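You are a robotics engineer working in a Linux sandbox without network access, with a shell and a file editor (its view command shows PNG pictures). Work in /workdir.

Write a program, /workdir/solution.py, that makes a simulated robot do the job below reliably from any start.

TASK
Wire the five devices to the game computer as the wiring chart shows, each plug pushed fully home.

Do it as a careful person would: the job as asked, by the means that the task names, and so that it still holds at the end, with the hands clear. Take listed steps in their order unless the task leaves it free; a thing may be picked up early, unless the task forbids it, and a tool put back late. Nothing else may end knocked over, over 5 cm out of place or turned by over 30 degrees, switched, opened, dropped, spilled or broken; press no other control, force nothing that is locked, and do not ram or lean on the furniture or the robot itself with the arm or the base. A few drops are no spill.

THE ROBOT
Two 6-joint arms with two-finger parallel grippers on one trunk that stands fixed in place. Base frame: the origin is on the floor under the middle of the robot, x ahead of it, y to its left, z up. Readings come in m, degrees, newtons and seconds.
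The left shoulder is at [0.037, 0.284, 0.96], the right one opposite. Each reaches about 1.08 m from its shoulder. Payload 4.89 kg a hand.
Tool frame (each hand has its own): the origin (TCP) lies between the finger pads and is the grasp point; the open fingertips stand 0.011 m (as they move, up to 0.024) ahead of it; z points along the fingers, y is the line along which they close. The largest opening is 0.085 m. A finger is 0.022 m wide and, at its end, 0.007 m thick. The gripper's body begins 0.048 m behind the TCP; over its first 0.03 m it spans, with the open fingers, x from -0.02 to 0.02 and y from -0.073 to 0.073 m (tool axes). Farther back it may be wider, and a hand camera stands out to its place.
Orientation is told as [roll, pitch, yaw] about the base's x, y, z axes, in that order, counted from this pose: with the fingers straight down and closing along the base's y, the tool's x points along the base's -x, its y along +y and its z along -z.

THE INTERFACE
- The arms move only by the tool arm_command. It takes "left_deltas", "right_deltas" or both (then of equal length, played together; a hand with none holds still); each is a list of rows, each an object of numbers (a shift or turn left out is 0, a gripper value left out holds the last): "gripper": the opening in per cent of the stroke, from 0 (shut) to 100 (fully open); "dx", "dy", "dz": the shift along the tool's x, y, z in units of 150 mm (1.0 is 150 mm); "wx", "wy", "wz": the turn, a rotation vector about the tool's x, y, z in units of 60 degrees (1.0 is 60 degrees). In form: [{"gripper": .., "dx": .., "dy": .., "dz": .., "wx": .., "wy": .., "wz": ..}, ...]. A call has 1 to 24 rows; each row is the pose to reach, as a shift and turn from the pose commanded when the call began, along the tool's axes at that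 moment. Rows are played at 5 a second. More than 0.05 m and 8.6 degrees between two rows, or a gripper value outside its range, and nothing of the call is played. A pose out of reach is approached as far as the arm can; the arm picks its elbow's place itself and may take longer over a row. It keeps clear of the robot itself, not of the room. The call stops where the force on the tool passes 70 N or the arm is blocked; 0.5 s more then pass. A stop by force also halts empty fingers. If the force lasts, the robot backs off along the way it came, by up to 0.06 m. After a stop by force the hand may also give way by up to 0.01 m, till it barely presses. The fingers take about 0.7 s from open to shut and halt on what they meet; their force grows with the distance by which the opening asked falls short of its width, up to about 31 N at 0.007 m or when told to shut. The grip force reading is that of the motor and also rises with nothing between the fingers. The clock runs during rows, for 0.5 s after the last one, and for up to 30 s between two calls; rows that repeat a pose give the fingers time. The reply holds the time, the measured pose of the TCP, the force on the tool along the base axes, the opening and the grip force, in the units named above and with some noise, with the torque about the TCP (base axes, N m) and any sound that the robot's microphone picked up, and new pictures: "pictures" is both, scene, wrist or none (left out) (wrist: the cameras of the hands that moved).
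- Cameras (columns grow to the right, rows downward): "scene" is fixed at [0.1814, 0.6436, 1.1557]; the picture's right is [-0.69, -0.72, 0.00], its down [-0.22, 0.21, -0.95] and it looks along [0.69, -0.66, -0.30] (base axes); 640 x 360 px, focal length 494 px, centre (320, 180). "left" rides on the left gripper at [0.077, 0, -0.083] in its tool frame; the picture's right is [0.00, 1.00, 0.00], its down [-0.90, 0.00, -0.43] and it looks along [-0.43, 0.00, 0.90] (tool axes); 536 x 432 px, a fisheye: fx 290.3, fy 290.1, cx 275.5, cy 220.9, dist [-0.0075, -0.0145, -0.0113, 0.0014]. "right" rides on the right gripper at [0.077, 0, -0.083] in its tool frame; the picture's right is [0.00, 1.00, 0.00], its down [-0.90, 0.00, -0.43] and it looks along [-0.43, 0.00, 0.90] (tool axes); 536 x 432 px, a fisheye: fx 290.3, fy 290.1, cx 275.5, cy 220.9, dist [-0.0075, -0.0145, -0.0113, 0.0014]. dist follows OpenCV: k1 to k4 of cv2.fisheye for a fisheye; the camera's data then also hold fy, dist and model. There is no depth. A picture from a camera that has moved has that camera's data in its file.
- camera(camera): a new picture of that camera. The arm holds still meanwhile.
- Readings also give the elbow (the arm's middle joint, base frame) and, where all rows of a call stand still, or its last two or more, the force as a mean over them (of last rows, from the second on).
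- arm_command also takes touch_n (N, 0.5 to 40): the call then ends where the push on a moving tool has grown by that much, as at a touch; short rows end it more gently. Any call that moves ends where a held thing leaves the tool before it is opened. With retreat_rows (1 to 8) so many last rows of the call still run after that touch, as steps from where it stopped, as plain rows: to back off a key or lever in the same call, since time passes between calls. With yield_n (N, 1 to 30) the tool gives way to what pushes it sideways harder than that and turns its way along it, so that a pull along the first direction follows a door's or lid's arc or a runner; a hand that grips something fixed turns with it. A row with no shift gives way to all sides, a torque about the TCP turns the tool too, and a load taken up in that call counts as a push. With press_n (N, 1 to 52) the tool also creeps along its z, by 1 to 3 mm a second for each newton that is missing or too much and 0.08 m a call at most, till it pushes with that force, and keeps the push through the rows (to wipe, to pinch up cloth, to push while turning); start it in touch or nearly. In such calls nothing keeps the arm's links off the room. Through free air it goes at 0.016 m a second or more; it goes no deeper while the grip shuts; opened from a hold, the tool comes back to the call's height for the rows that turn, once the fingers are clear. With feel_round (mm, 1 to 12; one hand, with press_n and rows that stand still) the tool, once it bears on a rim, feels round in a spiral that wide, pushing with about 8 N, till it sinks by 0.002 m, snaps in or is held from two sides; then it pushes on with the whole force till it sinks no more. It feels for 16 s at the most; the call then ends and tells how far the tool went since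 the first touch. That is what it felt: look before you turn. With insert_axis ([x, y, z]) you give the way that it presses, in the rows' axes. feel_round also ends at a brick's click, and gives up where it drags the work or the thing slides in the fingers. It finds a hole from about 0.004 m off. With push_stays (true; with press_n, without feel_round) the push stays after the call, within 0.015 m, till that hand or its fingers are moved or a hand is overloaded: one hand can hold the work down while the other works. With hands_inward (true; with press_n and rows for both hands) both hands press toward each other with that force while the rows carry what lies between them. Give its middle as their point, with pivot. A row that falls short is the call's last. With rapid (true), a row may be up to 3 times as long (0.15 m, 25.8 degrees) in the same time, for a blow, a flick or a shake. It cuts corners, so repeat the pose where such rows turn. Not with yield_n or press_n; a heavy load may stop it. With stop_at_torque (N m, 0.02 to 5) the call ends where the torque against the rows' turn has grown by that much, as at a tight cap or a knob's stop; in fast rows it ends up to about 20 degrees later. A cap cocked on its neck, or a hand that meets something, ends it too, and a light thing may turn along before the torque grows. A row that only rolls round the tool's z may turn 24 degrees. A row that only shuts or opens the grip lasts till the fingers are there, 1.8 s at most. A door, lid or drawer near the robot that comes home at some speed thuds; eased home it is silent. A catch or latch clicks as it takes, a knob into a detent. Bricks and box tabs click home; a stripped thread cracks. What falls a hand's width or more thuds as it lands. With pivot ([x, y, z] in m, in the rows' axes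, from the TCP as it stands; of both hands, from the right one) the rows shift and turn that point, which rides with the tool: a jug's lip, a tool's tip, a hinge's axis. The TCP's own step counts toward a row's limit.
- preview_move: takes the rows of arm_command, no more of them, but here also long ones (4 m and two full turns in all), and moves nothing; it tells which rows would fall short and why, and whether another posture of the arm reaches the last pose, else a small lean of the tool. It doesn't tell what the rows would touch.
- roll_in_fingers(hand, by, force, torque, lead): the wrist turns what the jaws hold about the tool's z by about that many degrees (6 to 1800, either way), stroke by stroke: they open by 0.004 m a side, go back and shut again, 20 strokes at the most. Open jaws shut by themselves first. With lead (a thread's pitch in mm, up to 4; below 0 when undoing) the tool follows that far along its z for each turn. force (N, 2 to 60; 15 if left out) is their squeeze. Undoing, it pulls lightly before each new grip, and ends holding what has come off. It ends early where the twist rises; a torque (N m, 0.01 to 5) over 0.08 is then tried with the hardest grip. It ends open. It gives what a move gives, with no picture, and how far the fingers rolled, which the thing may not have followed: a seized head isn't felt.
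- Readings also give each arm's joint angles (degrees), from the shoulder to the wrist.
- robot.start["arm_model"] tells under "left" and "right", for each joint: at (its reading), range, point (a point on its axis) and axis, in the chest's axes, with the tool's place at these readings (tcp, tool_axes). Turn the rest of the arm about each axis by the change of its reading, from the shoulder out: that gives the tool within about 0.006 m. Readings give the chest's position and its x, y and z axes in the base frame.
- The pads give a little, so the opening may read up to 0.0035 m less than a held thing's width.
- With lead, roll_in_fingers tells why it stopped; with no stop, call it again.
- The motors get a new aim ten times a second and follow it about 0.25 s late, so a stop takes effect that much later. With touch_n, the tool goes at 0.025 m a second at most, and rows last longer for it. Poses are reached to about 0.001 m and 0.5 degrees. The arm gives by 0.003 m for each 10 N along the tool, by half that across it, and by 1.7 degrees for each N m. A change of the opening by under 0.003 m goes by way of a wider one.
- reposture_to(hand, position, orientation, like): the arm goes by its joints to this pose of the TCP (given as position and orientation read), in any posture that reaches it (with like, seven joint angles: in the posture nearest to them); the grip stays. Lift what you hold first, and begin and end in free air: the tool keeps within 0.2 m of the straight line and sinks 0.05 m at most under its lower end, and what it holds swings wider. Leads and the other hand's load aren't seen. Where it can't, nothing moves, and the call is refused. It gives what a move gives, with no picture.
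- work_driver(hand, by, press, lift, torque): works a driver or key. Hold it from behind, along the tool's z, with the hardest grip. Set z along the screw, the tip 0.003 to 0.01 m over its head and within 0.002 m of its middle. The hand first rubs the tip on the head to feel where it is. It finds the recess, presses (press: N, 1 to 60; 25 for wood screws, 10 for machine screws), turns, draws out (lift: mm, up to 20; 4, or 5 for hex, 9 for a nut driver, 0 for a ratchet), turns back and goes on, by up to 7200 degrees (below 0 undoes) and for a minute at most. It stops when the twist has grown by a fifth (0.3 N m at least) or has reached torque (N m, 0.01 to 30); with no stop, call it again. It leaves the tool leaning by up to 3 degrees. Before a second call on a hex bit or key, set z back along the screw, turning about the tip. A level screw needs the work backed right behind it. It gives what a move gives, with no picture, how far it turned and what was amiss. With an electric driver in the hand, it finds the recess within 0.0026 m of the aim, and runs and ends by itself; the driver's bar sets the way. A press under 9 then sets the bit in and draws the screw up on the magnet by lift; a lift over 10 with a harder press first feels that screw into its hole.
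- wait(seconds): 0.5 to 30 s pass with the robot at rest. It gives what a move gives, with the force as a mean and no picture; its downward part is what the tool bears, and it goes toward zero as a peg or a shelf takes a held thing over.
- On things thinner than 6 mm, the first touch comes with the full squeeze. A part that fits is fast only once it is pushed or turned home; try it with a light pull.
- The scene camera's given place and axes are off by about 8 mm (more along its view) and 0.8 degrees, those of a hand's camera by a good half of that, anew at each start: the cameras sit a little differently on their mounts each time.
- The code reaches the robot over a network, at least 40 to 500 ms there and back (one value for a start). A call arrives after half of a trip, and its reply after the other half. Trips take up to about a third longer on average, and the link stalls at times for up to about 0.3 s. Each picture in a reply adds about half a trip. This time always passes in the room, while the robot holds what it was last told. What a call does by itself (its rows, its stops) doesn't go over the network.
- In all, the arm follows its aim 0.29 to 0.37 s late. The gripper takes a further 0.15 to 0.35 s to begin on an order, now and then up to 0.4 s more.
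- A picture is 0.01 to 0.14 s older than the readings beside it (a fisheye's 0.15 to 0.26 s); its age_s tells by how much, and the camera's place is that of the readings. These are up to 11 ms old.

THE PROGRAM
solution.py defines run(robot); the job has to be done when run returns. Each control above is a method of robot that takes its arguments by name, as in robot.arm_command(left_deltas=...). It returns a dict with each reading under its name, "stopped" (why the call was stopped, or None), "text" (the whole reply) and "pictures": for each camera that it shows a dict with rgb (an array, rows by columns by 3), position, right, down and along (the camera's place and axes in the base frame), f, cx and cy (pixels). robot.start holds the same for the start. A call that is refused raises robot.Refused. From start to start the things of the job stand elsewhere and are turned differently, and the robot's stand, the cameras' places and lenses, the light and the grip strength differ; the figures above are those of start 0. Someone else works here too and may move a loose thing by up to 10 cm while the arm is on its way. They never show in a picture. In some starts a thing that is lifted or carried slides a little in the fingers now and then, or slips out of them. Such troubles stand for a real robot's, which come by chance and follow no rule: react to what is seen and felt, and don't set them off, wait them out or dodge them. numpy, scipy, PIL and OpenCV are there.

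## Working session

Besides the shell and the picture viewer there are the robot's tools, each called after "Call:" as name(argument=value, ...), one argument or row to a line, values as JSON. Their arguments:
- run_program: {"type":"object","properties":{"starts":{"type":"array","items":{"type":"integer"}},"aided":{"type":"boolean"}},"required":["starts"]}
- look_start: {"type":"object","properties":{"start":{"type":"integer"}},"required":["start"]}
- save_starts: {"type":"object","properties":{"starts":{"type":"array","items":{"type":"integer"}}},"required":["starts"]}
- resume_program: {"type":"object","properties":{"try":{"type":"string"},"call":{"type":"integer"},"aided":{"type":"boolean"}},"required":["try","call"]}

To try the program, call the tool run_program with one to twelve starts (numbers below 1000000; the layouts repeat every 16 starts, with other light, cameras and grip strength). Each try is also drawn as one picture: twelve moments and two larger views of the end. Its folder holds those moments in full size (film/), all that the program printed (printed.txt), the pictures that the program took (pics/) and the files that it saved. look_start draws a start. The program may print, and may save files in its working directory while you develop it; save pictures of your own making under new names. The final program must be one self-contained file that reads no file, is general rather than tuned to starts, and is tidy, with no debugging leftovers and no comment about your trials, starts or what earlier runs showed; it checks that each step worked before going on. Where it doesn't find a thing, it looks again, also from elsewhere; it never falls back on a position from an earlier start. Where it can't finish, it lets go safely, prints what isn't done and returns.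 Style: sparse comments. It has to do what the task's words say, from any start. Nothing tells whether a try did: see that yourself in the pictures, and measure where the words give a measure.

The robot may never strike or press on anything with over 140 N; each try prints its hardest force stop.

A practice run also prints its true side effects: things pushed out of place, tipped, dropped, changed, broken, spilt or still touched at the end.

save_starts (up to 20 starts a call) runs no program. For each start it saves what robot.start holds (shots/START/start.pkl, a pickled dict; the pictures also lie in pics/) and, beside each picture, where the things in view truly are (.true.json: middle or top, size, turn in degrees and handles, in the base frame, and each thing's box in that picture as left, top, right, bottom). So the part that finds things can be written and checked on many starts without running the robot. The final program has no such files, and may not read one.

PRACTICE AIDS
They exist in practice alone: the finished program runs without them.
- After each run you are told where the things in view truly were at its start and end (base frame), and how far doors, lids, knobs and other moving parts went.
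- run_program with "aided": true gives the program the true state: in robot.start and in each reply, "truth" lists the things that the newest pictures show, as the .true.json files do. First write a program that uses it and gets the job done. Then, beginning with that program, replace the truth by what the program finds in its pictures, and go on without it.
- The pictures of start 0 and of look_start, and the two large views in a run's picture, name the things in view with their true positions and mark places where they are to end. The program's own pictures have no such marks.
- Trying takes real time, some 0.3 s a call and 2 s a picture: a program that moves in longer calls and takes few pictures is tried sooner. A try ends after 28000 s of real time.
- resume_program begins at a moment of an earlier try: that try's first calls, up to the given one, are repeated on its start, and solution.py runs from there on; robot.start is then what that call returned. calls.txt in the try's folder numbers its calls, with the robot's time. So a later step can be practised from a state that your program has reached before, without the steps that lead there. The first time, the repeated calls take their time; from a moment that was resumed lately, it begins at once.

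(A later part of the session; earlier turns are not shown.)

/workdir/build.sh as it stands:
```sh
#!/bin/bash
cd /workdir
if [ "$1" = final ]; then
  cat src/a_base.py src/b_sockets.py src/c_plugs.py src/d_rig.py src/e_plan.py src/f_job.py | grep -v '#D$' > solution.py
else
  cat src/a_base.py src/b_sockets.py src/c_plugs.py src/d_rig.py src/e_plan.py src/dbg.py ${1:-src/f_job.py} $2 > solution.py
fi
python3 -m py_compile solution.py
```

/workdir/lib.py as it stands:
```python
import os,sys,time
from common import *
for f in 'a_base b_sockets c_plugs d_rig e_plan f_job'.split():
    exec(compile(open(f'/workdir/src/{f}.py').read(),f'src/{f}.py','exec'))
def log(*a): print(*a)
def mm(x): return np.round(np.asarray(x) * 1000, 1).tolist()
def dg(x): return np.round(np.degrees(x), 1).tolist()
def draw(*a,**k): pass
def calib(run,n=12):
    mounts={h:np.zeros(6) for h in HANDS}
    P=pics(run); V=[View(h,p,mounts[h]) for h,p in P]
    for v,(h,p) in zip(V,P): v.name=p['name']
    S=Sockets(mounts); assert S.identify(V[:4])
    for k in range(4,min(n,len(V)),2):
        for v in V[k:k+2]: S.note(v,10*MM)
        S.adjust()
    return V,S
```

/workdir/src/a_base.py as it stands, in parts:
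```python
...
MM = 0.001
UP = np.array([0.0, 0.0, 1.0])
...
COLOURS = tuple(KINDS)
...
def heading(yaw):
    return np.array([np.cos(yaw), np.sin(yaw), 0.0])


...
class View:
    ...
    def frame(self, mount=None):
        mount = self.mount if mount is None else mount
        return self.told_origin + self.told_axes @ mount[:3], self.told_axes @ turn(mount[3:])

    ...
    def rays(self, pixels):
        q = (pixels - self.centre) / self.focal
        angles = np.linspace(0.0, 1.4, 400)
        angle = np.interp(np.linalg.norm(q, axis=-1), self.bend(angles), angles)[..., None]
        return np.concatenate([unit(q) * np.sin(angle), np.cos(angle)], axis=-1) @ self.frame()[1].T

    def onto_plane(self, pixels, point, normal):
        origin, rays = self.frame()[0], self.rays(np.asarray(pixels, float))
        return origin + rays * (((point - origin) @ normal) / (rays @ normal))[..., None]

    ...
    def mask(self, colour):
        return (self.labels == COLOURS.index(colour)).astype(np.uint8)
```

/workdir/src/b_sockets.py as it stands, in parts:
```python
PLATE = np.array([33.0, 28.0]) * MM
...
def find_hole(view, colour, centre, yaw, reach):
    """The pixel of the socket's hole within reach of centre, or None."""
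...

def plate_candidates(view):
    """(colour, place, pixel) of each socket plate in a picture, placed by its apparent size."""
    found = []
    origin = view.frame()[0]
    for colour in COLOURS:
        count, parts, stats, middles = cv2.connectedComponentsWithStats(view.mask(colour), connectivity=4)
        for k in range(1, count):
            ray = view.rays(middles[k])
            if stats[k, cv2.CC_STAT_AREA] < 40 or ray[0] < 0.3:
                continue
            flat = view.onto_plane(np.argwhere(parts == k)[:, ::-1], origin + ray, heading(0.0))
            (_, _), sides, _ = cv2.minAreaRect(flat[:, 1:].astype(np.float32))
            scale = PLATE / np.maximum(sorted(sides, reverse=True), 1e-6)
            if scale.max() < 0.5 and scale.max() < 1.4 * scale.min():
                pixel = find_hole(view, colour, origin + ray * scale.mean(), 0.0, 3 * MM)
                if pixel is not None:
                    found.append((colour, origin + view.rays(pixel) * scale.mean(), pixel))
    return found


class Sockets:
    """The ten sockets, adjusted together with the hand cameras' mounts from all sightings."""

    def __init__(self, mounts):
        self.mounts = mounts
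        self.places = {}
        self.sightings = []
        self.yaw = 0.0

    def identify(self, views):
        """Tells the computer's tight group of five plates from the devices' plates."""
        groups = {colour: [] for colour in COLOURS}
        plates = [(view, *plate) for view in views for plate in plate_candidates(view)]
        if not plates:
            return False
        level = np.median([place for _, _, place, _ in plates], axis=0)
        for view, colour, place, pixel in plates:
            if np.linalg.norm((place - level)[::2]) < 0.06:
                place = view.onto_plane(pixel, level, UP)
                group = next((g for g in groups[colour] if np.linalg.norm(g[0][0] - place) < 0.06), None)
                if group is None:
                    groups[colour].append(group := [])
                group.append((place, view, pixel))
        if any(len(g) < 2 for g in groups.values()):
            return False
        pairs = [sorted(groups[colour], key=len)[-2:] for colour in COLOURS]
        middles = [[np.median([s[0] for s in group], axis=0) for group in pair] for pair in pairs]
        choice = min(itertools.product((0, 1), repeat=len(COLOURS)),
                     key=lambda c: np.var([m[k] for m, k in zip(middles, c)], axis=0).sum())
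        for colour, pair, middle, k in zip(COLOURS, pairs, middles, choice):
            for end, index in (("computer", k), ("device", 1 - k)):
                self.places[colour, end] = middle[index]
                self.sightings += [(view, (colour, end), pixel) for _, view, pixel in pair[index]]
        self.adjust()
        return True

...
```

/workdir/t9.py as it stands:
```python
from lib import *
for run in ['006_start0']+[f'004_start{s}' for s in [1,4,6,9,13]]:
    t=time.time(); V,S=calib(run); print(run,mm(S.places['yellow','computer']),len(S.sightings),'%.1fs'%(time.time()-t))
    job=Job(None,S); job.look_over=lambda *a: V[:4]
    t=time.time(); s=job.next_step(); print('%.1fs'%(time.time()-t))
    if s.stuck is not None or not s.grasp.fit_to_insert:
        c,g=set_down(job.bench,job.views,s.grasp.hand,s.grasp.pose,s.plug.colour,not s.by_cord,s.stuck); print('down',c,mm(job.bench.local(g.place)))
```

View /workdir/v/a.png

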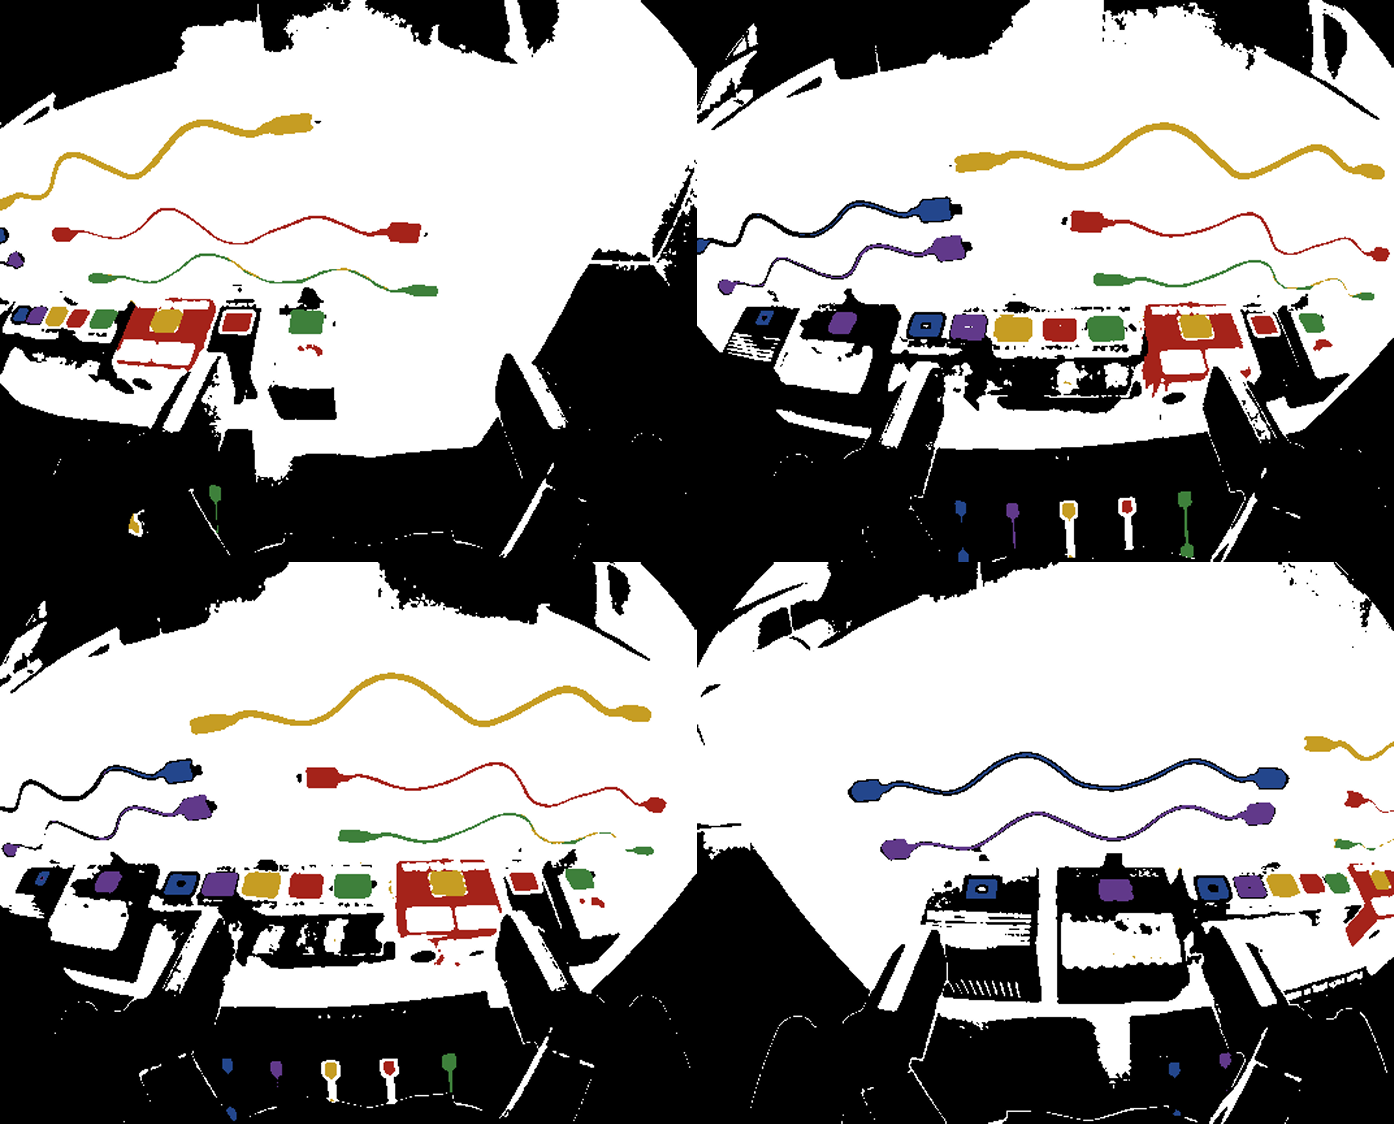

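```bash
cd /workdir && python3 - <<'E'
s=open('src/b_sockets.py').read()
a=s.index('def plate_candidates(view):'); b=s.index('class Sockets:')
s=s[:a]+'''def plate_candidates(view):
    """(colour, pixel, rough height) of each socket plate in a picture, going by its apparent size."""
    found = []
    origin = view.frame()[0]
    for colour in COLOURS:
        count, parts, stats, middles = cv2.connectedComponentsWithStats(view.mask(colour), connectivity=4)
        for k in range(1, count):
            ray = view.rays(middles[k])
            if stats[k, cv2.CC_STAT_AREA] < 40 or ray[0] < 0.3 or ray[2] > -0.3:
                continue
            flat = view.onto_plane(np.argwhere(parts == k)[:, ::-1], origin + ray, heading(0.0))
            (_, _), sides, _ = cv2.minAreaRect(flat[:, 1:].astype(np.float32))
            scale = PLATE / np.maximum(sorted(sides, reverse=True), 1e-6)
            if scale.max() < 0.6 and scale.max() < 1.5 * scale.min():
                pixel = find_hole(view, colour, origin + ray * scale.mean(), 0.0, 3 * MM)
                if pixel is not None:
                    found.append((colour, pixel, origin[2] + ray[2] * scale.mean()))
    return found


def common_height(plates):
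    """The height at which the sightings (view, colour, pixel, rough height) of each plate meet."""
    colours = np.array([plate[1] for plate in plates])
    alike = colours[:, None] == colours

    def agreement(height):
        places = np.array([view.onto_plane(pixel, UP * height, UP) for view, _, pixel, _ in plates])
        return np.sum(alike * np.exp(-(np.linalg.norm(places[:, None] - places, axis=-1) / 0.012) ** 2))

    return max(np.median([plate[3] for plate in plates]) + np.arange(-0.06, 0.06, 0.003), key=agreement)


'''+s[b:]
old=s[s.index('        level = np.median([place'):s.index('        if any(len(g) < 2')]
s=s.replace(old,'''        height = common_height(plates)
        placed = [(view, colour, pixel, view.onto_plane(pixel, UP * height, UP)) for view, colour, pixel, _ in plates]
        face = np.median([place[0] for *_, place in placed])
        for view, colour, pixel, place in placed:
            if abs(place[0] - face) < 0.04:
                group = next((g for g in groups[colour] if np.linalg.norm(g[0][0] - place) < 0.04), None)
                if group is None:
                    groups[colour].append(group := [])
                group.append((place, view, pixel))
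''')
open('src/b_sockets.py','w').write(s)
E
python3 t9.py
```

```text
006_start0 [889.6, -70.1, 776.6] 68 4.5s
loose {'green': [([37.3, 93.6], -93.4, 0.88, ''), ([11.4, 464.3], 79.0, 0.8, '')], 'red': [([105.2, 67.4], -93.8, 0.88, ''), ([85.7, 439.0], 86.7, 0.87, '')], 'yellow': [([164.1, -21.3], -85.5, 0.95, ''), ([190.8, 350.0], 94.3, 0.91, '')], 'purple': [([77.3, -55.5], 97.9, 0.87, ''), ([24.0, -424.7], -79.6, 0.82, '')], 'blue': [([120.9, -60.0], 92.7, 0.81, ''), ([103.1, -431.8], -85.4, 0.79, '')]}
  option -12.4 1.1 purple [7.7, -440.9] [-0.0, -3.0, 41.0] right None  cord tow
  option -11.0 2.3 green [52.6, 222.4] [0.0, -28.0, -51.8] left None  cord tow
  option -9.4 0.0 green [12.8, 457.2] [0.0, -12.0, 79.0] left None   tow
  option -9.4 0.0 purple [76.3, -62.7] [0.0, -12.0, 97.9] right None   tow
  option -7.7 4.2 purple [23.4, -427.9] [-0.0, 12.0, -79.6] right ('purple', 'device')   
11.1s
down 1.5858454347671667 [82.6, -516.0, 24.8]
004_start1 [888.7, 81.2, 774.8] 41 1.4s
loose {'green': [([100.2, 440.3], 97.9, 0.9, ''), ([29.2, 73.1], -76.6, 0.92, '')], 'red': [([189.1, -62.1], -89.4, 0.92, ''), ([192.3, 309.7], 90.6, 0.9, '')], 'yellow': [([149.3, 98.6], -88.3, 0.94, ''), ([159.8, 471.8], 91.3, 0.88, '')], 'purple': [([66.0, -58.5], 90.7, 0.93, ''), ([62.2, -430.7], -91.2, 0.88, '')], 'blue': [([180.0, -398.9], -100.7, 0.91, ''), ([109.2, -33.8], 79.4, 0.88, '')]}
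  option -11.4 1.7 green [68.2, 203.0] [-0.0, -3.0, -49.5] left None  cord tow
  option -8.7 0.0 green [99.2, 433.2] [0.0, -12.0, 97.9] left None   tow
  option 0.9 0.0 blue [110.5, -40.9] [0.0, -12.0, 79.4] right ('blue', 'computer') fit  
  option 1.1 0.6 purple [66.0, -65.7] [-0.0, -12.0, 90.7] right ('purple', 'computer') fit  
  option 1.2 0.0 yellow [149.5, 105.8] [0.0, -12.0, -88.3] left ('yellow', 'computer') fit  
6.8s
down 1.880056857599734 [188.2, 233.2, 24.8]
004_start4 [839.7, -65.6, 772.5] 39 1.1s
loose {'green': [([56.2, 90.2], -89.1, 0.96, ''), ([59.9, 460.9], 87.0, 0.9, '')], 'red': [([91.4, 435.0], 89.7, 0.94, ''), ([91.4, 64.8], -90.0, 0.92, '')], 'yellow': [([157.0, 55.7], -87.0, 0.93, ''), ([178.2, 426.3], 93.5, 0.89, '')], 'purple': [([163.5, -86.6], 108.2, 0.94, ''), ([37.0, -438.2], -66.1, 0.9, '')], 'blue': [([55.1, 12.6], 79.0, 0.92, ''), ([126.0, -350.8], -104.6, 0.89, '')]}
  option 0.7 0.0 red [91.4, 72.0] [0.0, -12.0, -90.0] left ('red', 'computer') fit  
  option 1.3 0.0 yellow [157.4, 62.9] [0.0, -12.0, -87.0] left ('yellow', 'computer') fit  
  option 1.3 0.0 purple [161.2, -93.4] [0.0, -12.0, 108.2] right ('purple', 'computer') fit  
  option 1.3 0.9 blue [57.0, 2.9] [0.0, -18.0, 79.0] right ('blue', 'computer') fit  
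  option 2.2 0.2 green [60.2, 453.7] [0.0, -12.0, 87.0] left ('green', 'device') fit  
6.4s
004_start6 [833.9, -120.9, 779.8] 34 1.3s
loose {'green': [([170.2, 316.6], 85.6, 0.96, ''), ([194.1, -53.7], -93.3, 0.94, '')], 'red': [([86.8, 30.5], -90.0, 0.88, ''), ([82.5, 402.0], 90.4, 0.87, '')], 'yellow': [([145.7, -67.8], -92.2, 0.94, ''), ([128.0, 305.3], 87.9, 0.91, '')], 'purple': [([49.6, -91.7], 100.4, 0.93, ''), ([-16.4, -459.7], -75.8, 0.81, '')], 'blue': [([94.4, -46.9], 99.4, 0.89, ''), ([34.4, -415.4], -78.3, 0.83, '')]}
  option -12.5 1.3 blue [25.9, -437.9] [0.0, -3.0, 9.0] right None  cord tow
  option -11.5 2.2 purple [39.4, -120.1] [0.0, -28.0, -42.9] right None  cord tow
  option -9.3 0.0 blue [93.3, -54.0] [0.0, -12.0, 99.4] right None   tow
  option -7.8 4.5 blue [33.7, -418.5] [0.0, 12.0, -78.3] right ('blue', 'device')   
  option -7.1 6.4 purple [57.0, -80.9] [0.0, -25.0, -55.6] right ('purple', 'computer')   
12.1s
down 1.1395792492486954 [85.9, -422.8, 24.8]
004_start9 [887.1, -70.2, 776.5] 37 1.5s
loose {'green': [([56.4, 35.7], -87.5, 0.95, ''), ([59.3, 408.4], 89.9, 0.76, '')], 'red': [([176.1, -11.3], -85.7, 0.93, ''), ([203.5, 361.1], 94.2, 0.92, '')], 'yellow': [([99.9, -14.1], -86.5, 0.95, ''), ([121.7, 358.4], 93.4, 0.93, '')], 'purple': [([51.9, -99.6], 105.9, 0.93, ''), ([-49.3, -459.7], -69.0, 0.79, '')], 'blue': [([111.3, -121.6], 101.6, 0.89, ''), ([35.2, -488.4], -73.4, 0.83, '')]}
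  option -11.9 1.2 purple [-64.1, -478.7] [0.0, -3.0, 27.2] right None  cord tow
  option -11.0 2.5 purple [47.1, -161.9] [0.0, -28.0, 48.4] right None  cord tow
  option -7.8 5.9 purple [56.5, -90.8] [0.0, -18.0, -62.1] right ('purple', 'computer')   
  option -6.9 5.3 purple [-50.6, -463.2] [-0.0, -4.0, 111.0] right ('purple', 'device')   
  option -6.4 2.3 purple [-50.6, -463.2] [-0.0, -4.0, 111.0] right None   tow
13.7s
down 1.8811583619111414 [85.9, -463.9, 24.8]
004_start13 [835.9, -120.2, 777.9] 37 2.0s
loose {'green': [([189.8, 68.4], -105.6, 0.92, ''), ([41.6, 405.2], 61.9, 0.9, '')], 'red': [([194.5, 304.2], 87.4, 0.93, '')], 'yellow': [([127.5, 80.3], -100.5, 0.93, ''), ([136.9, 445.6], 105.6, 0.87, '')], 'purple': [([70.9, -17.1], 89.3, 0.93, ''), ([68.7, -390.3], -87.1, 0.86, '')], 'blue': [([161.8, -31.8], 93.1, 0.92, ''), ([125.6, -403.4], -81.2, 0.85, '')]}
  option 0.6 0.0 purple [71.0, -24.4] [0.0, -12.0, 89.3] right ('purple', 'computer') fit  
  option 1.0 0.0 yellow [126.2, 87.4] [0.0, -12.0, -100.5] left ('yellow', 'computer') fit  
  option 1.3 0.0 blue [161.4, -39.0] [0.0, -12.0, 93.1] right ('blue', 'computer') fit  
  option 2.5 0.0 blue [126.7, -396.3] [0.0, -12.0, -81.2] right ('blue', 'device') fit  
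  option 2.6 0.0 yellow [135.0, 438.6] [0.0, -12.0, 105.6] left ('yellow', 'device') fit  
23.5s
```

```bash
cd /workdir && ./build.sh
```

```text
(no output)
```

Call:
run_program(
  starts=[16,20],
)

```text
start 16: the program ran to its end; ended at 705 s after 205 calls; force stops 0; side effects: none; picture: runs/007_start16/film.png
truly, at the start (base frame, m): green lead middle [0.854, 0.208, 0.743]; green plug middle [0.852, 0.021, 0.746], turned 176.0 degrees; green plug middle [0.877, 0.396, 0.746], turned -4.0 degrees; red lead middle [0.794, 0.183, 0.743]; red plug middle [0.784, -0.002, 0.745], turned 177.0 degrees; red plug middle [0.803, 0.369, 0.745], turned -3.0 degrees; yellow lead middle [0.712, 0.095, 0.743]; yellow plug middle [0.725, -0.09, 0.746], turned -176.0 degrees; yellow plug middle [0.699, 0.28, 0.746], turned 4.0 degrees; purple lead middle [0.838, -0.31, 0.743]; purple plug middle [0.812, -0.126, 0.746], turned 8.0 degrees; purple plug middle [0.864, -0.494, 0.746], turned -172.0 degrees; blue lead middle [0.777, -0.316, 0.743]; blue plug middle [0.768, -0.128, 0.747], turned 3.0 degrees; blue plug middle [0.785, -0.503, 0.747], turned -177.0 degrees
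truly, at the end (base frame, m): green lead middle [0.758, 0.182, 0.751]; green plug middle [0.787, 0.027, 0.746], turned -139.0 degrees; green plug middle [0.878, 0.275, 0.776], turned -90.0 degrees; red lead middle [0.807, 0.083, 0.764]; red plug middle [0.875, -0.024, 0.776], turned -89.0 degrees; red plug middle [0.875, 0.202, 0.777], turned -90.0 degrees; yellow lead middle [0.786, 0.022, 0.759]; yellow plug middle [0.875, -0.07, 0.777], turned -90.0 degrees; yellow plug middle [0.876, 0.117, 0.776], turned -90.0 degrees; purple lead middle [0.787, -0.203, 0.765]; purple plug middle [0.875, -0.116, 0.777], turned -90.0 degrees; purple plug middle [0.875, -0.267, 0.777], turned -90.0 degrees; blue lead middle [0.794, -0.276, 0.76]; blue plug middle [0.877, -0.162, 0.776], turned -90.0 degrees; blue plug middle [0.877, -0.4, 0.777], turned -90.0 degrees; wiring chart middle [1.143, -0.004, 0.926], turned -80.0 degrees
purple lead: the arm fell short of its aim
green lead: the arm fell short of its aim
green lead: the plug is not seen in the fingers
seated 9

start 20: the program ran to its end; ended at 657 s after 216 calls; force stops 0; side effects: none; picture: runs/007_start20/film.png
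truly, at the start (base frame, m): green lead middle [0.781, 0.206, 0.743]; green plug middle [0.782, 0.018, 0.746], turned -179.0 degrees; green plug middle [0.779, 0.394, 0.746], turned 1.0 degrees; red lead middle [0.748, 0.18, 0.743]; red plug middle [0.748, -0.005, 0.745], turned -180.0 degrees; red plug middle [0.747, 0.366, 0.745], turned 0.0 degrees; yellow lead middle [0.671, 0.171, 0.743]; yellow plug middle [0.682, -0.014, 0.746], turned -177.0 degrees; yellow plug middle [0.661, 0.357, 0.746], turned 3.0 degrees; purple lead middle [0.739, -0.332, 0.743]; purple plug middle [0.676, -0.158, 0.746], turned 19.0 degrees; purple plug middle [0.802, -0.506, 0.746], turned -160.0 degrees; blue lead middle [0.752, -0.24, 0.744]; blue plug middle [0.784, -0.056, 0.747], turned -11.0 degrees; blue plug middle [0.713, -0.422, 0.747], turned 166.0 degrees
truly, at the end (base frame, m): green lead middle [0.753, 0.155, 0.759]; green plug middle [0.828, 0.022, 0.776], turned -90.0 degrees; green plug middle [0.828, 0.275, 0.776], turned -90.0 degrees; red lead middle [0.744, 0.085, 0.759]; red plug middle [0.825, -0.025, 0.776], turned -87.0 degrees; red plug middle [0.825, 0.202, 0.777], turned -90.0 degrees; yellow lead middle [0.736, 0.022, 0.76]; yellow plug middle [0.826, -0.07, 0.776], turned -90.0 degrees; yellow plug middle [0.825, 0.117, 0.777], turned -89.0 degrees; purple lead middle [0.751, -0.218, 0.783]; purple plug middle [0.825, -0.116, 0.776], turned -90.0 degrees; purple plug middle [0.825, -0.268, 0.776], turned -89.0 degrees; blue lead middle [0.653, -0.362, 0.732]; blue plug middle [0.574, -0.334, 0.624], turned -164.0 degrees; blue plug middle [0.827, -0.4, 0.776], turned -91.0 degrees; wiring chart middle [1.079, -0.066, 0.926], turned -97.0 degrees
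blue lead: the plug did not click in
seated 9
```

```bash
cd /workdir; grep -v '^   call' runs/007_start16/out.txt | cut -c1-260 | grep -v option
```

```text
mounts [[4.2, 2.4, 6.0, -2.8, 8.2, 3.6], [-6.1, 3.8, 2.4, -8.1, 6.6, -4.4]] yc [889.4, -69.9, 776.4] yaw -0.0 62 rms 0.14064674444929723
loose {'green': [([36.6, 92.4], -89.9, 0.9, ''), ([11.9, 464.4], 83.6, 0.85, '')], 'red': [([85.7, 439.0], 87.6, 0.88, ''), ([104.9, 67.6], -92.0, 0.85, '')], 'yellow': [([190.7, 350.8], 93.2, 0.92, ''), ([164.1, -20.7], -85.8, 0.94, '')], 'purple': [([77.5, -
STEP purple None right
MISHAP the arm fell short of its aim
loose {'green': [([36.7, 92.2], -97.0, 0.87, ''), ([11.7, 463.6], 91.7, 0.83, '')], 'red': [([105.0, 67.3], -90.8, 0.85, ''), ([85.7, 438.5], 88.4, 0.85, '')], 'yellow': [([190.7, 350.4], 93.5, 0.93, ''), ([164.2, -20.9], -86.1, 0.94, '')], 'purple': [([77.5, 
STEP blue None right
hover [122.0, -58.8, 6.8] 92.1 pitch -0.6 1.00 grasp 0.6 [117.9, -93.9, 24.8] [0.0, -3.0, 80.5] 20.0 False
put down 0.9 [147.7, -123.8, 25.5]
loose {'green': [([36.9, 92.4], -93.6, 0.9, ''), ([12.1, 463.8], 91.9, 0.83, '')], 'red': [([105.1, 67.5], -90.7, 0.84, ''), ([86.0, 438.7], 87.3, 0.85, '')], 'yellow': [([190.9, 350.7], 93.8, 0.93, ''), ([164.4, -20.7], -85.9, 0.94, '')], 'purple': [([77.3, -
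STEP blue None right
hover [103.7, -446.2, 6.8] -92.8 pitch -0.0 1.00 grasp 0.5 [103.5, -406.9, 24.8] [0.0, -3.0, 70.7] 20.0 False
put down 1.0 [148.5, -406.7, 25.6]
loose {'green': [([36.6, 91.8], -90.6, 0.91, ''), ([11.8, 464.1], 81.7, 0.85, '')], 'red': [([85.6, 438.5], 87.5, 0.88, ''), ([104.9, 67.1], -91.3, 0.85, '')], 'yellow': [([190.7, 350.3], 93.5, 0.94, ''), ([164.2, -21.1], -86.2, 0.92, '')], 'purple': [([77.4, 
STEP purple None right
hover [24.3, -424.4, 5.9] -76.5 pitch 0.0 0.80 grasp 2.1 [60.4, -293.2, 24.8] [0.0, -3.0, -54.6] 20.0 False
put down 1.6 [180.4, -248.0, 25.5]
loose {'green': [([36.7, 92.0], -89.5, 0.87, ''), ([11.8, 463.9], 81.3, 0.82, '')], 'red': [([104.9, 67.3], -92.1, 0.85, ''), ([85.6, 438.5], 88.1, 0.86, '')], 'yellow': [([190.6, 350.4], 93.6, 0.94, ''), ([164.2, -21.0], -86.2, 0.94, '')], 'purple': [([77.2, 
STEP green None left
hover [37.2, 90.2, 5.7] -89.7 pitch 0.0 0.86 grasp 2.4 [56.8, 228.8, 26.7] [0.0, -28.0, -56.2] 20.0 False
put down 1.7 [161.6, 318.9, 27.4]
loose {'green': [([97.6, 193.1], -68.3, 0.94, ''), ([-3.6, 484.7], 42.5, 0.69, '')], 'red': [([105.1, 67.4], -92.3, 0.86, ''), ([85.6, 438.8], 87.7, 0.87, '')], 'yellow': [([190.7, 350.6], 93.7, 0.94, ''), ([164.2, -21.0], -86.1, 0.94, '')], 'purple': [([77.4,
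STEP purple ('purple', 'computer') right
hover [78.0, -37.4, 6.5] 56.5 pitch -0.5 1.00 grasp 0.0 [82.0, -43.4, 26.1] [0.0, -12.0, 56.5] 34.0 True
held [-3.5, 0.6, 21.0] moved [0.4, 0.6, 0.1] [-0.1, -0.5, 0.1] fringe -0.08 score 0.99
held [-3.5, 0.5, 21.4] moved [0.1, -0.1, -0.4] [-0.1, -0.8, 0.8] fringe -0.09 score 0.95
tip [4.7, 0.2, -0.6]
tip [-10.0, 0.6, -1.3] True
loose {'green': [([97.8, 193.4], -69.6, 0.92, ''), ([-3.4, 485.0], 42.1, 0.73, '')], 'red': [([85.7, 439.0], 87.9, 0.9, ''), ([105.1, 67.6], -91.1, 0.85, '')], 'yellow': [([190.8, 351.0], 93.7, 0.95, ''), ([164.2, -20.5], -85.9, 0.93, '')], 'purple': [([112.0,
STEP red ('red', 'computer') left
hover [105.0, 67.9, 5.8] -93.2 pitch -0.4 0.82 grasp 0.0 [104.6, 75.1, 26.1] [0.0, -12.0, -93.2] 29.9 True
held [-2.8, 0.1, 21.2] moved [0.0, 0.1, 0.0] [-0.2, -0.1, -0.2] fringe 1.47 score 0.45
held [-3.8, 0.2, 21.9] moved [1.2, 0.1, -0.5] [0.2, 1.1, 0.9] fringe 1.42 score 0.65
tip [4.3, 0.5, 0.2]
tip [-9.9, 0.2, -1.1] True
loose {'green': [([-1.5, 480.5], 54.1, 0.83, ''), ([108.1, 140.2], -94.9, 0.71, '')], 'red': [([83.8, 371.0], 80.8, 0.89, '')], 'yellow': [([190.6, 350.5], 93.8, 0.94, ''), ([164.3, -20.6], -86.0, 0.94, '')], 'purple': [([111.9, -347.7], -74.4, 0.86, '')], 'bl
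STEP yellow ('yellow', 'computer') right
hover [164.2, -21.7, 6.7] -87.2 pitch -0.3 0.98 grasp 0.0 [164.5, -14.4, 26.1] [0.0, -12.0, -87.2] 25.9 True
held [-3.9, 0.3, 20.9] moved [0.5, 0.3, 0.0] [-0.0, -0.1, -0.6] fringe -0.31 score 0.61
held [-2.8, 0.3, 20.1] moved [-1.3, 0.0, 0.5] [-0.0, -1.9, 0.3] fringe -0.27 score 0.69
tip [3.6, 0.1, 1.4]
tip [-10.0, 0.3, -0.5] True
loose {'green': [([-0.8, 480.4], 54.3, 0.87, ''), ([108.2, 138.8], -94.9, 0.68, '')], 'red': [([84.0, 371.1], 80.7, 0.9, '')], 'yellow': [([187.6, 296.4], 99.2, 0.9, '')], 'purple': [([111.6, -348.2], -73.6, 0.87, '')], 'blue': [([138.4, -81.1], 78.4, 0.88, ''
STEP blue None right
hover [156.2, -448.1, 7.0] -98.5 pitch 0.1 1.00 grasp 0.5 [151.5, -407.3, 24.8] [0.0, -3.0, 66.4] 20.0 False
put down 1.0 [181.5, -377.4, 25.6]
loose {'green': [([-0.9, 480.3], 53.5, 0.84, ''), ([108.1, 139.7], -95.0, 0.69, '')], 'red': [([84.0, 370.8], 80.7, 0.9, '')], 'yellow': [([187.5, 296.1], 99.5, 0.94, '')], 'purple': [([114.2, -341.6], -75.9, 0.87, '')], 'blue': [([136.9, -72.8], 82.2, 0.88, '
STEP blue ('blue', 'computer') right
hover [137.6, -72.4, 6.9] 82.9 pitch -0.4 1.00 grasp 0.0 [138.5, -79.5, 26.1] [-0.0, -12.0, 82.9] 28.9 True
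held [-3.4, 0.7, 20.0] moved [-0.2, 0.7, -0.1] [0.2, 0.3, -0.3] fringe -0.23 score 1.00
held [-3.0, 0.2, 20.1] moved [-0.4, -0.5, -0.2] [-0.2, -0.1, 0.2] fringe -0.20 score 1.00
tip [4.0, -0.2, 0.0]
tip [-13.7, 0.3, -1.6] True
loose {'green': [([-1.2, 480.8], 53.2, 0.82, ''), ([108.2, 139.9], -94.3, 0.72, '')], 'red': [([84.1, 371.0], 79.7, 0.9, '')], 'yellow': [([187.5, 296.2], 99.5, 0.93, '')], 'purple': [([114.4, -341.5], -77.1, 0.87, '')], 'blue': [([189.3, -384.0], -98.0, 0.84,
STEP green ('green', 'device') left
hover [-1.9, 482.0, 5.2] 56.1 pitch 0.0 1.00 grasp 0.0 [2.2, 476.0, 26.1] [-0.0, -12.0, 56.1] 24.9 True
held [-4.1, 0.6, 22.8] moved [1.8, 0.6, 0.1] [0.0, -0.3, 0.2] fringe 0.31 score 0.88
held [-3.4, 0.3, 22.2] moved [-0.8, -0.3, 0.4] [-0.0, -2.9, 0.2] fringe 0.32 score 0.52
tip [3.9, 0.3, -0.3]
tip [-12.7, 0.3, -0.5] False
MISHAP the arm fell short of its aim
loose {'green': [([98.1, 116.0], -68.3, 0.9, '')], 'red': [([86.3, 360.5], 78.9, 0.69, '')], 'yellow': [([205.5, 278.5], 101.2, 0.92, '')], 'purple': [([113.6, -341.2], -75.6, 0.87, '')], 'blue': [([188.4, -383.8], -97.8, 0.83, '')]}
STEP purple ('purple', 'device') right
hover [114.6, -342.5, 5.4] -77.2 pitch -0.3 1.00 grasp 0.0 [116.2, -335.5, 26.1] [0.0, -12.0, -77.2] 33.9 True
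held [-3.5, 0.1, 21.7] moved [0.8, 0.1, 0.1] [0.1, -1.2, 0.1] fringe 0.10 score 0.96
held [-3.0, 0.4, 21.3] moved [-0.6, 0.2, 0.3] [-0.2, -0.6, -0.6] fringe 0.10 score 0.88
tip [3.1, -0.6, 0.1]
tip [-10.5, -0.1, -0.8] True
loose {'green': [([97.7, 116.2], -68.2, 0.86, '')], 'red': [([86.1, 360.6], 79.5, 0.66, '')], 'yellow': [([205.2, 278.9], 101.8, 0.91, '')], 'blue': [([188.8, -379.6], -100.0, 0.82, '')]}
STEP blue ('blue', 'device') right
hover [189.8, -381.3, 6.6] -102.4 pitch -0.0 1.00 grasp 0.0 [188.3, -374.3, 26.1] [0.0, -12.0, -102.4] 28.8 True
held [-3.1, -0.2, 20.7] moved [0.4, -0.2, -0.1] [0.1, 0.4, -0.3] fringe 0.01 score 0.96
held [-2.4, 0.2, 20.4] moved [-0.7, 0.4, 0.1] [0.2, -0.4, 0.5] fringe -0.01 score 1.00
tip [4.5, -0.7, -0.7]
tip [-14.4, -0.1, -1.4] True
loose {'green': [([97.5, 115.9], -63.5, 0.88, '')], 'red': [([86.2, 360.3], 79.0, 0.67, '')], 'yellow': [([205.3, 278.5], 101.5, 0.93, '')]}
STEP green ('green', 'computer') left
hover [97.1, 116.1, 5.5] -67.3 pitch 0.0 0.92 grasp 3.9 [102.4, 121.1, 26.1] [-0.0, -12.0, -43.3] 35.5 True
held [-5.1, 2.1, 22.1] moved [2.9, 2.1, -0.0] [0.0, 0.6, 0.2] fringe -2.95 score 0.57
held [-5.6, 1.9, 22.0] moved [0.4, -0.2, 0.2] [-0.0, -1.4, 0.1] fringe -2.96 score 0.14
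MISHAP the plug is not seen in the fingers
put down 0.7 [82.9, 74.9, 26.8]
loose {'green': [([77.1, 72.1], -50.9, 0.74, '')], 'red': [([116.9, 308.9], 83.8, 0.64, 'side')], 'yellow': [([205.3, 279.0], 101.8, 0.92, '')]}
STEP red None left
hover [114.6, 313.1, 5.6] 86.9 pitch -0.3 0.48 grasp 1.4 [132.1, 210.3, 24.8] [0.0, -3.0, 110.9] 20.0 False
put down 1.7 [87.0, 105.2, 25.6]
loose {'green': [([105.8, 49.9], -70.5, 0.57, '')], 'red': [([77.8, 243.6], 63.9, 0.87, '')], 'yellow': [([204.8, 278.9], 102.1, 0.92, '')]}
STEP red ('red', 'device') left
hover [78.7, 244.5, 4.4] 66.4 pitch -0.5 1.00 grasp 0.0 [81.6, 237.8, 26.1] [0.0, -12.0, 66.4] 29.7 True
held [-2.9, 0.7, 22.4] moved [0.2, 0.7, -0.0] [-0.0, 0.0, -0.5] fringe 0.69 score 0.92
held [-3.5, 0.2, 22.4] moved [0.6, -0.5, 0.1] [-0.1, 0.2, 0.0] fringe 0.70 score 0.72
tip [4.5, -0.1, 0.7]
tip [-10.7, -0.1, -1.5] True
loose {'green': [([104.9, 99.0], -52.6, 0.62, '')], 'yellow': [([204.9, 278.6], 102.2, 0.91, '')]}
STEP yellow ('yellow', 'device') left
hover [205.6, 279.2, 5.9] 102.3 pitch -0.0 1.00 grasp 0.0 [204.1, 272.1, 26.1] [0.0, -12.0, 102.3] 25.9 True
held [-2.7, 0.6, 21.4] moved [0.1, 0.6, 0.1] [0.0, -1.4, -0.1] fringe 0.90 score 0.83
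held [-3.1, 0.0, 21.3] moved [0.4, -0.5, 0.2] [-0.0, -1.0, -0.2] fringe 0.90 score 0.70
tip [5.1, -0.4, -0.2]
tip [-11.9, -0.0, -1.8] True
loose {'green': []}
```

View /workdir/runs/007_start16/film.png

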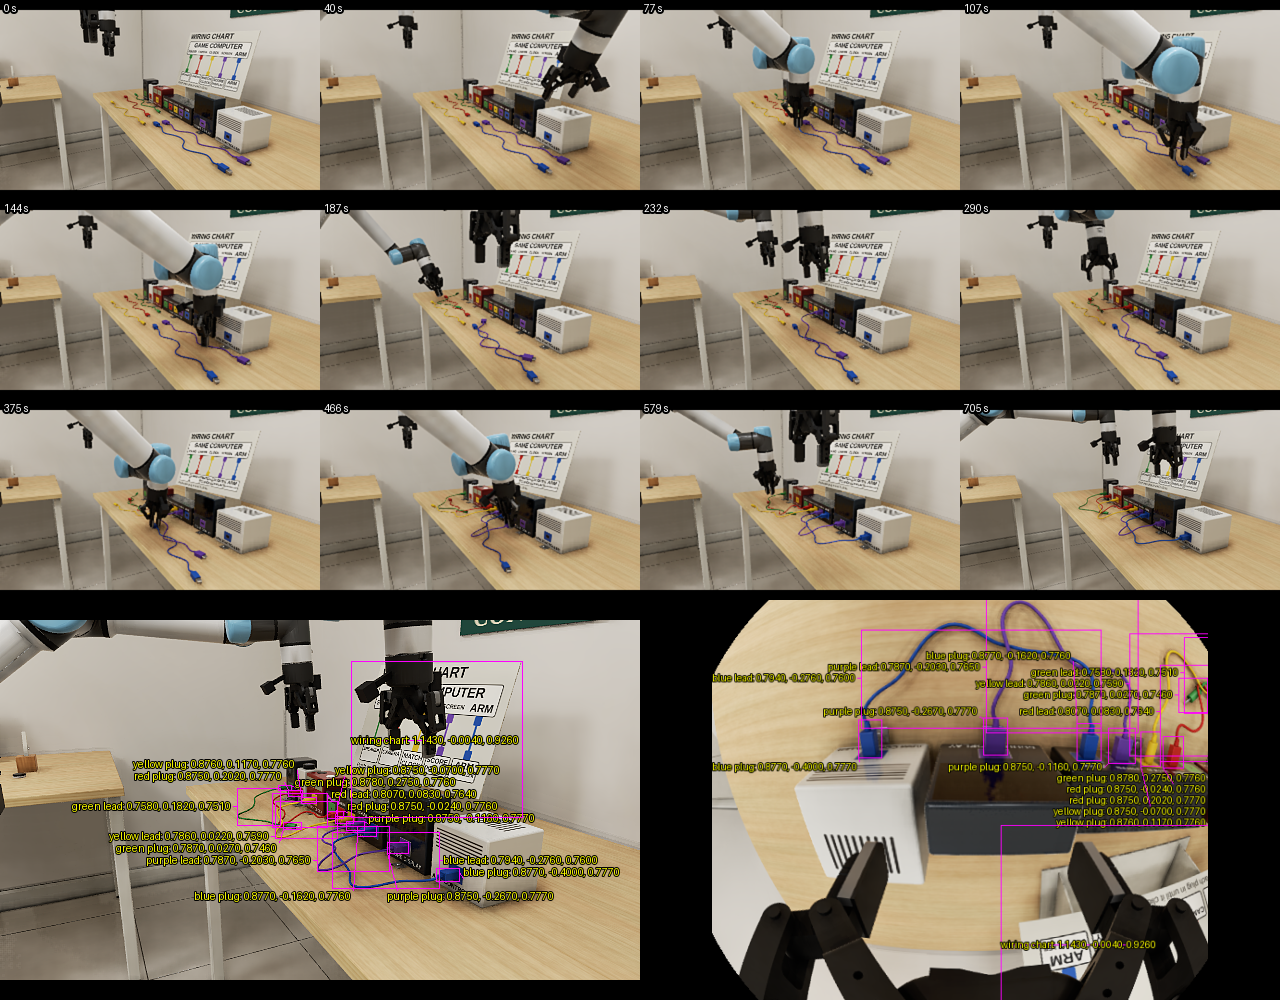

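```bash
cd /workdir && grep -n -B8 -A3 'fell short' runs/007_start16/out.txt | cut -c1-330; echo; grep -v '^   call' runs/007_start20/out.txt | cut -c1-200 | grep -v option | grep -v '^loose'
```

```text
18-  option -10.9 2.4 green [54.6, 225.5] [0.0, -28.0, -54.1] left None  cord tow
19-  option -8.8 0.0 purple [76.5, -62.5] [0.0, -12.0, 97.5] right None   tow
20-  option -7.7 4.2 purple [23.5, -427.5] [-0.0, 12.0, -75.8] right ('purple', 'device')   
21-  option -7.6 0.6 green [14.2, 457.5] [0.0, -12.0, 71.6] left None   tow
22-STEP purple None right
23-   call 40.1 right 13 err [-0.8, 0.3, -0.1] [-0.0, 0.0, -0.2] F [0.6, -0.9, -0.7] w 85.4 {}  
24-   call 40.1 left 13 err [0.5, -0.8, -0.1] [0.0, 0.1, -0.1] F [0.0, -0.2, -0.1] w 85.4 {}  
25-   call 42.5 right 6 err [4.0, -2.4, 27.4] [0.4, -4.1, -0.1] F [-2.8, 1.8, 51.6] w 31.9 {}  
26:MISHAP the arm fell short of its aim
27-   call 44.9 right 1 err [-5.4, 1.2, -27.2] [-0.4, 4.0, 0.0] F [-5.8, -1.9, 0.9] w 41.9 {}  
28-   call 46.7 right 3 err [1.5, 1.2, -0.5] [0.0, 0.1, 0.0] F [0.5, 0.5, 0.3] w 41.9 {}  
29-   call 51.5 left 18 err [0.5, 0.4, -0.3] [-0.1, -0.0, 0.1] F [-0.4, -0.2, -0.3] w 85.4 {}  
--
252-held [-3.4, 0.3, 22.2] moved [-0.8, -0.3, 0.4] [-0.0, -2.9, 0.2] fringe 0.32 score 0.52
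253-   call 422.2 left 4 err [-0.0, 0.1, -0.4] [0.0, -0.2, 0.3] F [0.6, 0.4, -0.6] w 12.6 {}  
254-tip [3.9, 0.3, -0.3]
255-   call 426.9 left 10 err [17.4, 0.0, 0.7] [0.1, 1.8, 0.2] F [-1.5, 0.2, 0.0] w 12.6 {'press_n': 20, 'insert_axis': [-0.9882682463557214, 0.007357015769410825, 0.1525508032229132], 'feel_round': 3} stopped in row 10 (left hand): it sank and bears again, or is held from two sides; the commanded pose is now the measured one ['
256-tip [-12.7, 0.3, -0.5] False
257-   call 430.1 left 10 err [8.8, 0.1, -1.5] [0.1, 1.8, 0.1] F [-34.5, 1.4, 4.5] w 12.6 {'press_n': 35, 'insert_axis': [-0.9925407057753208, 0.003099920988366888, 0.12187427074199718]}  ['heard: snap']
258-   call 433.2 left 1 err [-0.1, 0.1, -0.1] [0.0, -0.0, 0.1] F [-0.4, -1.0, 0.2] w 22.4 {}  
259-   call 435.0 left 3 err [0.1, -0.4, -13.1] [-0.3, 0.6, 0.1] F [-21.6, -0.6, -19.9] w 22.2 {}  
260:MISHAP the arm fell short of its aim
261-   call 437.4 left 1 err [0.4, -0.1, 0.7] [-0.0, 0.1, -0.0] F [0.6, -0.1, 0.2] w 32.4 {}  
262-   call 439.1 left 3 err [0.0, 0.2, 2.9] [-0.1, -0.0, -0.0] F [-16.9, 0.8, -11.1] w 31.9 {}  
263-   call 443.1 left 13 err [3.2, 0.7, 8.3] [0.1, -2.1, 0.0] F [0.6, -0.5, -0.3] w 85.0 {}  

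mounts [[-1.5, -0.9, -0.1, -2.6, -5.3, -8.0], [-3.4, 0.7, 2.7, -2.7, -0.8, 10.8]] yc [840.0, -70.0, 775.4] yaw 0.0 67 rms 0.16382336854405125
STEP red ('red', 'computer') left
hover [92.4, 64.2, 6.2] -90.0 pitch -1.1 1.00 grasp 0.0 [92.4, 71.4, 26.1] [0.0, -12.0, -90.0] 29.8 True
held [-2.5, -0.1, 21.2] moved [-1.0, -0.1, -0.1] [0.0, 0.3, 0.8] fringe -0.39 score 0.84
held [-2.8, 0.1, 21.3] moved [0.3, 0.2, -0.1] [-0.1, 0.0, -1.1] fringe -0.39 score 0.82
tip [3.5, 0.7, 0.8]
tip [-8.5, 0.1, 0.1] True
STEP yellow ('yellow', 'computer') left
hover [158.3, 54.2, 6.0] -86.7 pitch 0.0 0.97 grasp 0.0 [158.7, 61.4, 26.1] [-0.0, -12.0, -86.7] 25.9 True
held [-3.1, -0.2, 21.8] moved [0.0, -0.2, 0.1] [-0.0, -1.0, 0.2] fringe 0.29 score 0.77
held [-3.3, 0.1, 22.4] moved [0.3, 0.3, -0.6] [0.0, -2.0, -0.9] fringe 0.21 score 0.93
tip [2.9, 0.5, -0.4]
tip [-12.2, -0.2, -2.4] True
STEP blue None right
hover [54.9, 13.2, 6.9] 78.5 pitch -0.1 0.60 grasp 0.6 [64.3, -31.1, 24.8] [0.0, -3.0, 55.1] 20.0 False
put down 1.0 [94.4, -61.5, 25.6]
STEP purple ('purple', 'computer') right
hover [163.6, -87.6, 6.4] 110.0 pitch 0.2 1.00 grasp 0.0 [161.1, -94.4, 26.1] [0.0, -12.0, 110.0] 34.1 True
held [-2.1, -0.7, 21.1] moved [0.1, -0.7, -0.1] [0.3, 0.7, -0.1] fringe -0.59 score 0.97
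held [-2.8, 0.1, 21.3] moved [0.8, 0.8, -0.0] [-0.3, -0.7, 0.1] fringe -0.60 score 0.99
tip [3.7, 0.2, -0.9]
tip [-9.0, 0.1, -0.7] True
STEP green ('green', 'device') left
hover [60.9, 463.7, 5.8] 90.4 pitch 0.2 1.00 grasp 0.0 [60.8, 456.4, 26.1] [0.0, -12.0, 90.4] 24.9 True
held [-3.8, 0.3, 22.1] moved [0.3, 0.3, 0.1] [-0.0, -1.1, -0.1] fringe -0.22 score 0.95
held [-3.7, 0.1, 22.3] moved [-0.0, -0.2, -0.3] [-0.0, -2.3, -0.1] fringe -0.28 score 0.69
tip [4.2, 0.4, 1.2]
tip [-16.7, 0.6, -2.1] True
STEP purple ('purple', 'device') right
hover [77.2, -351.1, 6.2] -68.8 pitch -0.0 1.00 grasp 0.0 [79.8, -344.4, 26.1] [0.0, -12.0, -68.8] 34.2 True
held [-4.6, 0.6, 22.0] moved [0.5, 0.6, 0.0] [-0.1, -0.6, 0.2] fringe -0.56 score 0.82
held [-4.3, 0.0, 21.7] moved [-0.3, -0.6, 0.3] [0.1, -0.6, -0.7] fringe -0.53 score 0.99
tip [3.6, -0.6, -0.1]
tip [-8.7, -0.1, 0.2] True
STEP blue ('blue', 'device') right
hover [141.8, -347.4, 6.4] -68.6 pitch 0.0 1.00 grasp 0.0 [144.4, -340.6, 26.1] [0.0, -12.0, -68.6] 29.0 True
held [-3.1, 0.6, 21.4] moved [-0.2, 0.6, -0.0] [-0.1, -0.4, -0.0] fringe -0.48 score 0.97
held [-3.2, -0.3, 21.3] moved [0.1, -0.9, 0.1] [0.2, 0.1, -0.1] fringe -0.43 score 1.00
tip [3.8, -0.7, -0.5]
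tip [-13.4, -0.3, -0.7] True
STEP blue ('blue', 'computer') right
hover [89.6, -26.0, 7.4] -112.0 pitch 0.5 0.82 grasp 10.3 [85.4, -15.6, 26.1] [-0.0, -12.0, -112.0] 29.0 True
held [-8.3, 0.3, 21.5] moved [0.3, 0.3, 0.0] [0.0, -0.3, 0.3] fringe -0.34 score 0.57
held [-8.7, -0.1, 21.9] moved [0.5, -0.4, -0.4] [0.4, -0.6, -0.8] fringe -0.36 score 0.71
tip [5.0, 1.1, -0.7]
tip [-11.0, 2.0, -1.3] False
held [-8.7, -0.0, 21.9] moved [-0.0, 0.1, 0.0] [0.0, -1.3, 0.1] fringe -0.36 score 0.64
tip [3.4, 0.4, 1.1]
tip [-11.7, 2.0, -3.2] False
held [-8.3, -0.1, 21.5] moved [-0.4, -0.1, 0.3] [0.1, -1.4, 0.1] fringe -0.32 score 0.75
tip [3.3, 0.0, 0.3]
tip [-12.8, 2.1, -3.5] False
MISHAP the plug did not click in
put down 0.8 [88.5, -122.2, 26.6]
STEP blue None right
hover [72.9, -130.3, 7.0] -45.7 pitch -0.0 0.38 grasp 1.5 [113.2, -214.8, 24.8] [-0.0, -3.0, 64.6] 20.0 False
put down 1.4 [158.1, -304.3, 25.5]
STEP blue None right
hover [121.1, -175.1, 7.5] 151.7 pitch 0.6 0.69 grasp 1.0 [148.9, -208.2, 24.8] [0.0, -3.0, 40.2] 20.0 False
put down 1.1 [179.1, -268.0, 25.6]
STEP yellow ('yellow', 'device') left
hover [173.2, 301.8, 6.1] 96.2 pitch 0.0 1.00 grasp 0.0 [172.4, 294.6, 26.1] [0.0, -12.0, 96.2] 25.9 True
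held [-2.7, -0.0, 21.5] moved [-0.4, -0.0, 0.0] [-0.0, -0.3, -0.1] fringe 0.27 score 0.79
held [-2.7, 0.3, 21.4] moved [-0.0, 0.3, 0.1] [-0.0, -2.0, -0.0] fringe 0.26 score 0.87
tip [2.8, 0.9, -1.0]
tip [-11.2, 0.8, -0.6] True
STEP green ('green', 'computer') left
hover [51.9, 72.6, 5.1] -79.5 pitch -0.0 1.00 grasp 1.4 [55.6, 81.8, 26.5] [0.0, -18.0, -67.5] 30.3 True
held [-9.2, 0.2, 26.0] moved [6.1, 0.2, 0.3] [0.0, -0.7, -0.3] fringe 0.59 score 0.62
held [-10.3, 0.1, 27.3] moved [1.5, -0.1, -1.0] [-0.0, -2.9, -0.2] fringe 0.40 score 1.00
tip [3.7, -0.7, 0.4]
tip [-17.8, 0.5, -6.7] True
STEP red None left
hover [109.4, 342.4, 5.1] 75.6 pitch -0.6 0.83 grasp 0.5 [117.5, 304.4, 24.8] [0.0, -3.0, 57.5] 20.0 False
put down 0.9 [147.2, 274.5, 25.6]
STEP red None left
hover [126.1, 309.0, 5.6] 57.3 pitch -1.0 1.00 grasp 0.5 [146.3, 273.3, 24.8] [-0.0, -3.0, 53.1] 20.0 False
put down 0.9 [176.5, 243.5, 25.5]
STEP red None left
hover [153.8, 278.2, 5.6] 52.6 pitch -0.9 1.00 grasp 0.4 [172.9, 248.3, 24.8] [0.0, -3.0, 51.5] 20.0 False
put down 0.9 [173.1, 203.0, 25.6]
STEP red ('red', 'device') left
hover [149.8, 231.5, 5.7] 43.2 pitch -0.7 1.00 grasp 0.0 [155.1, 226.6, 26.1] [-0.0, -12.0, 43.2] 29.7 True
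held [-2.4, 0.2, 22.0] moved [-0.9, 0.2, -0.1] [-0.0, 0.3, 0.0] fringe -0.41 score 1.00
held [-2.0, 0.0, 21.4] moved [-0.5, -0.2, 0.6] [-0.1, 0.2, -0.2] fringe -0.35 score 0.79
tip [4.1, 0.8, -0.6]
tip [-8.5, 0.0, -0.2] True
```

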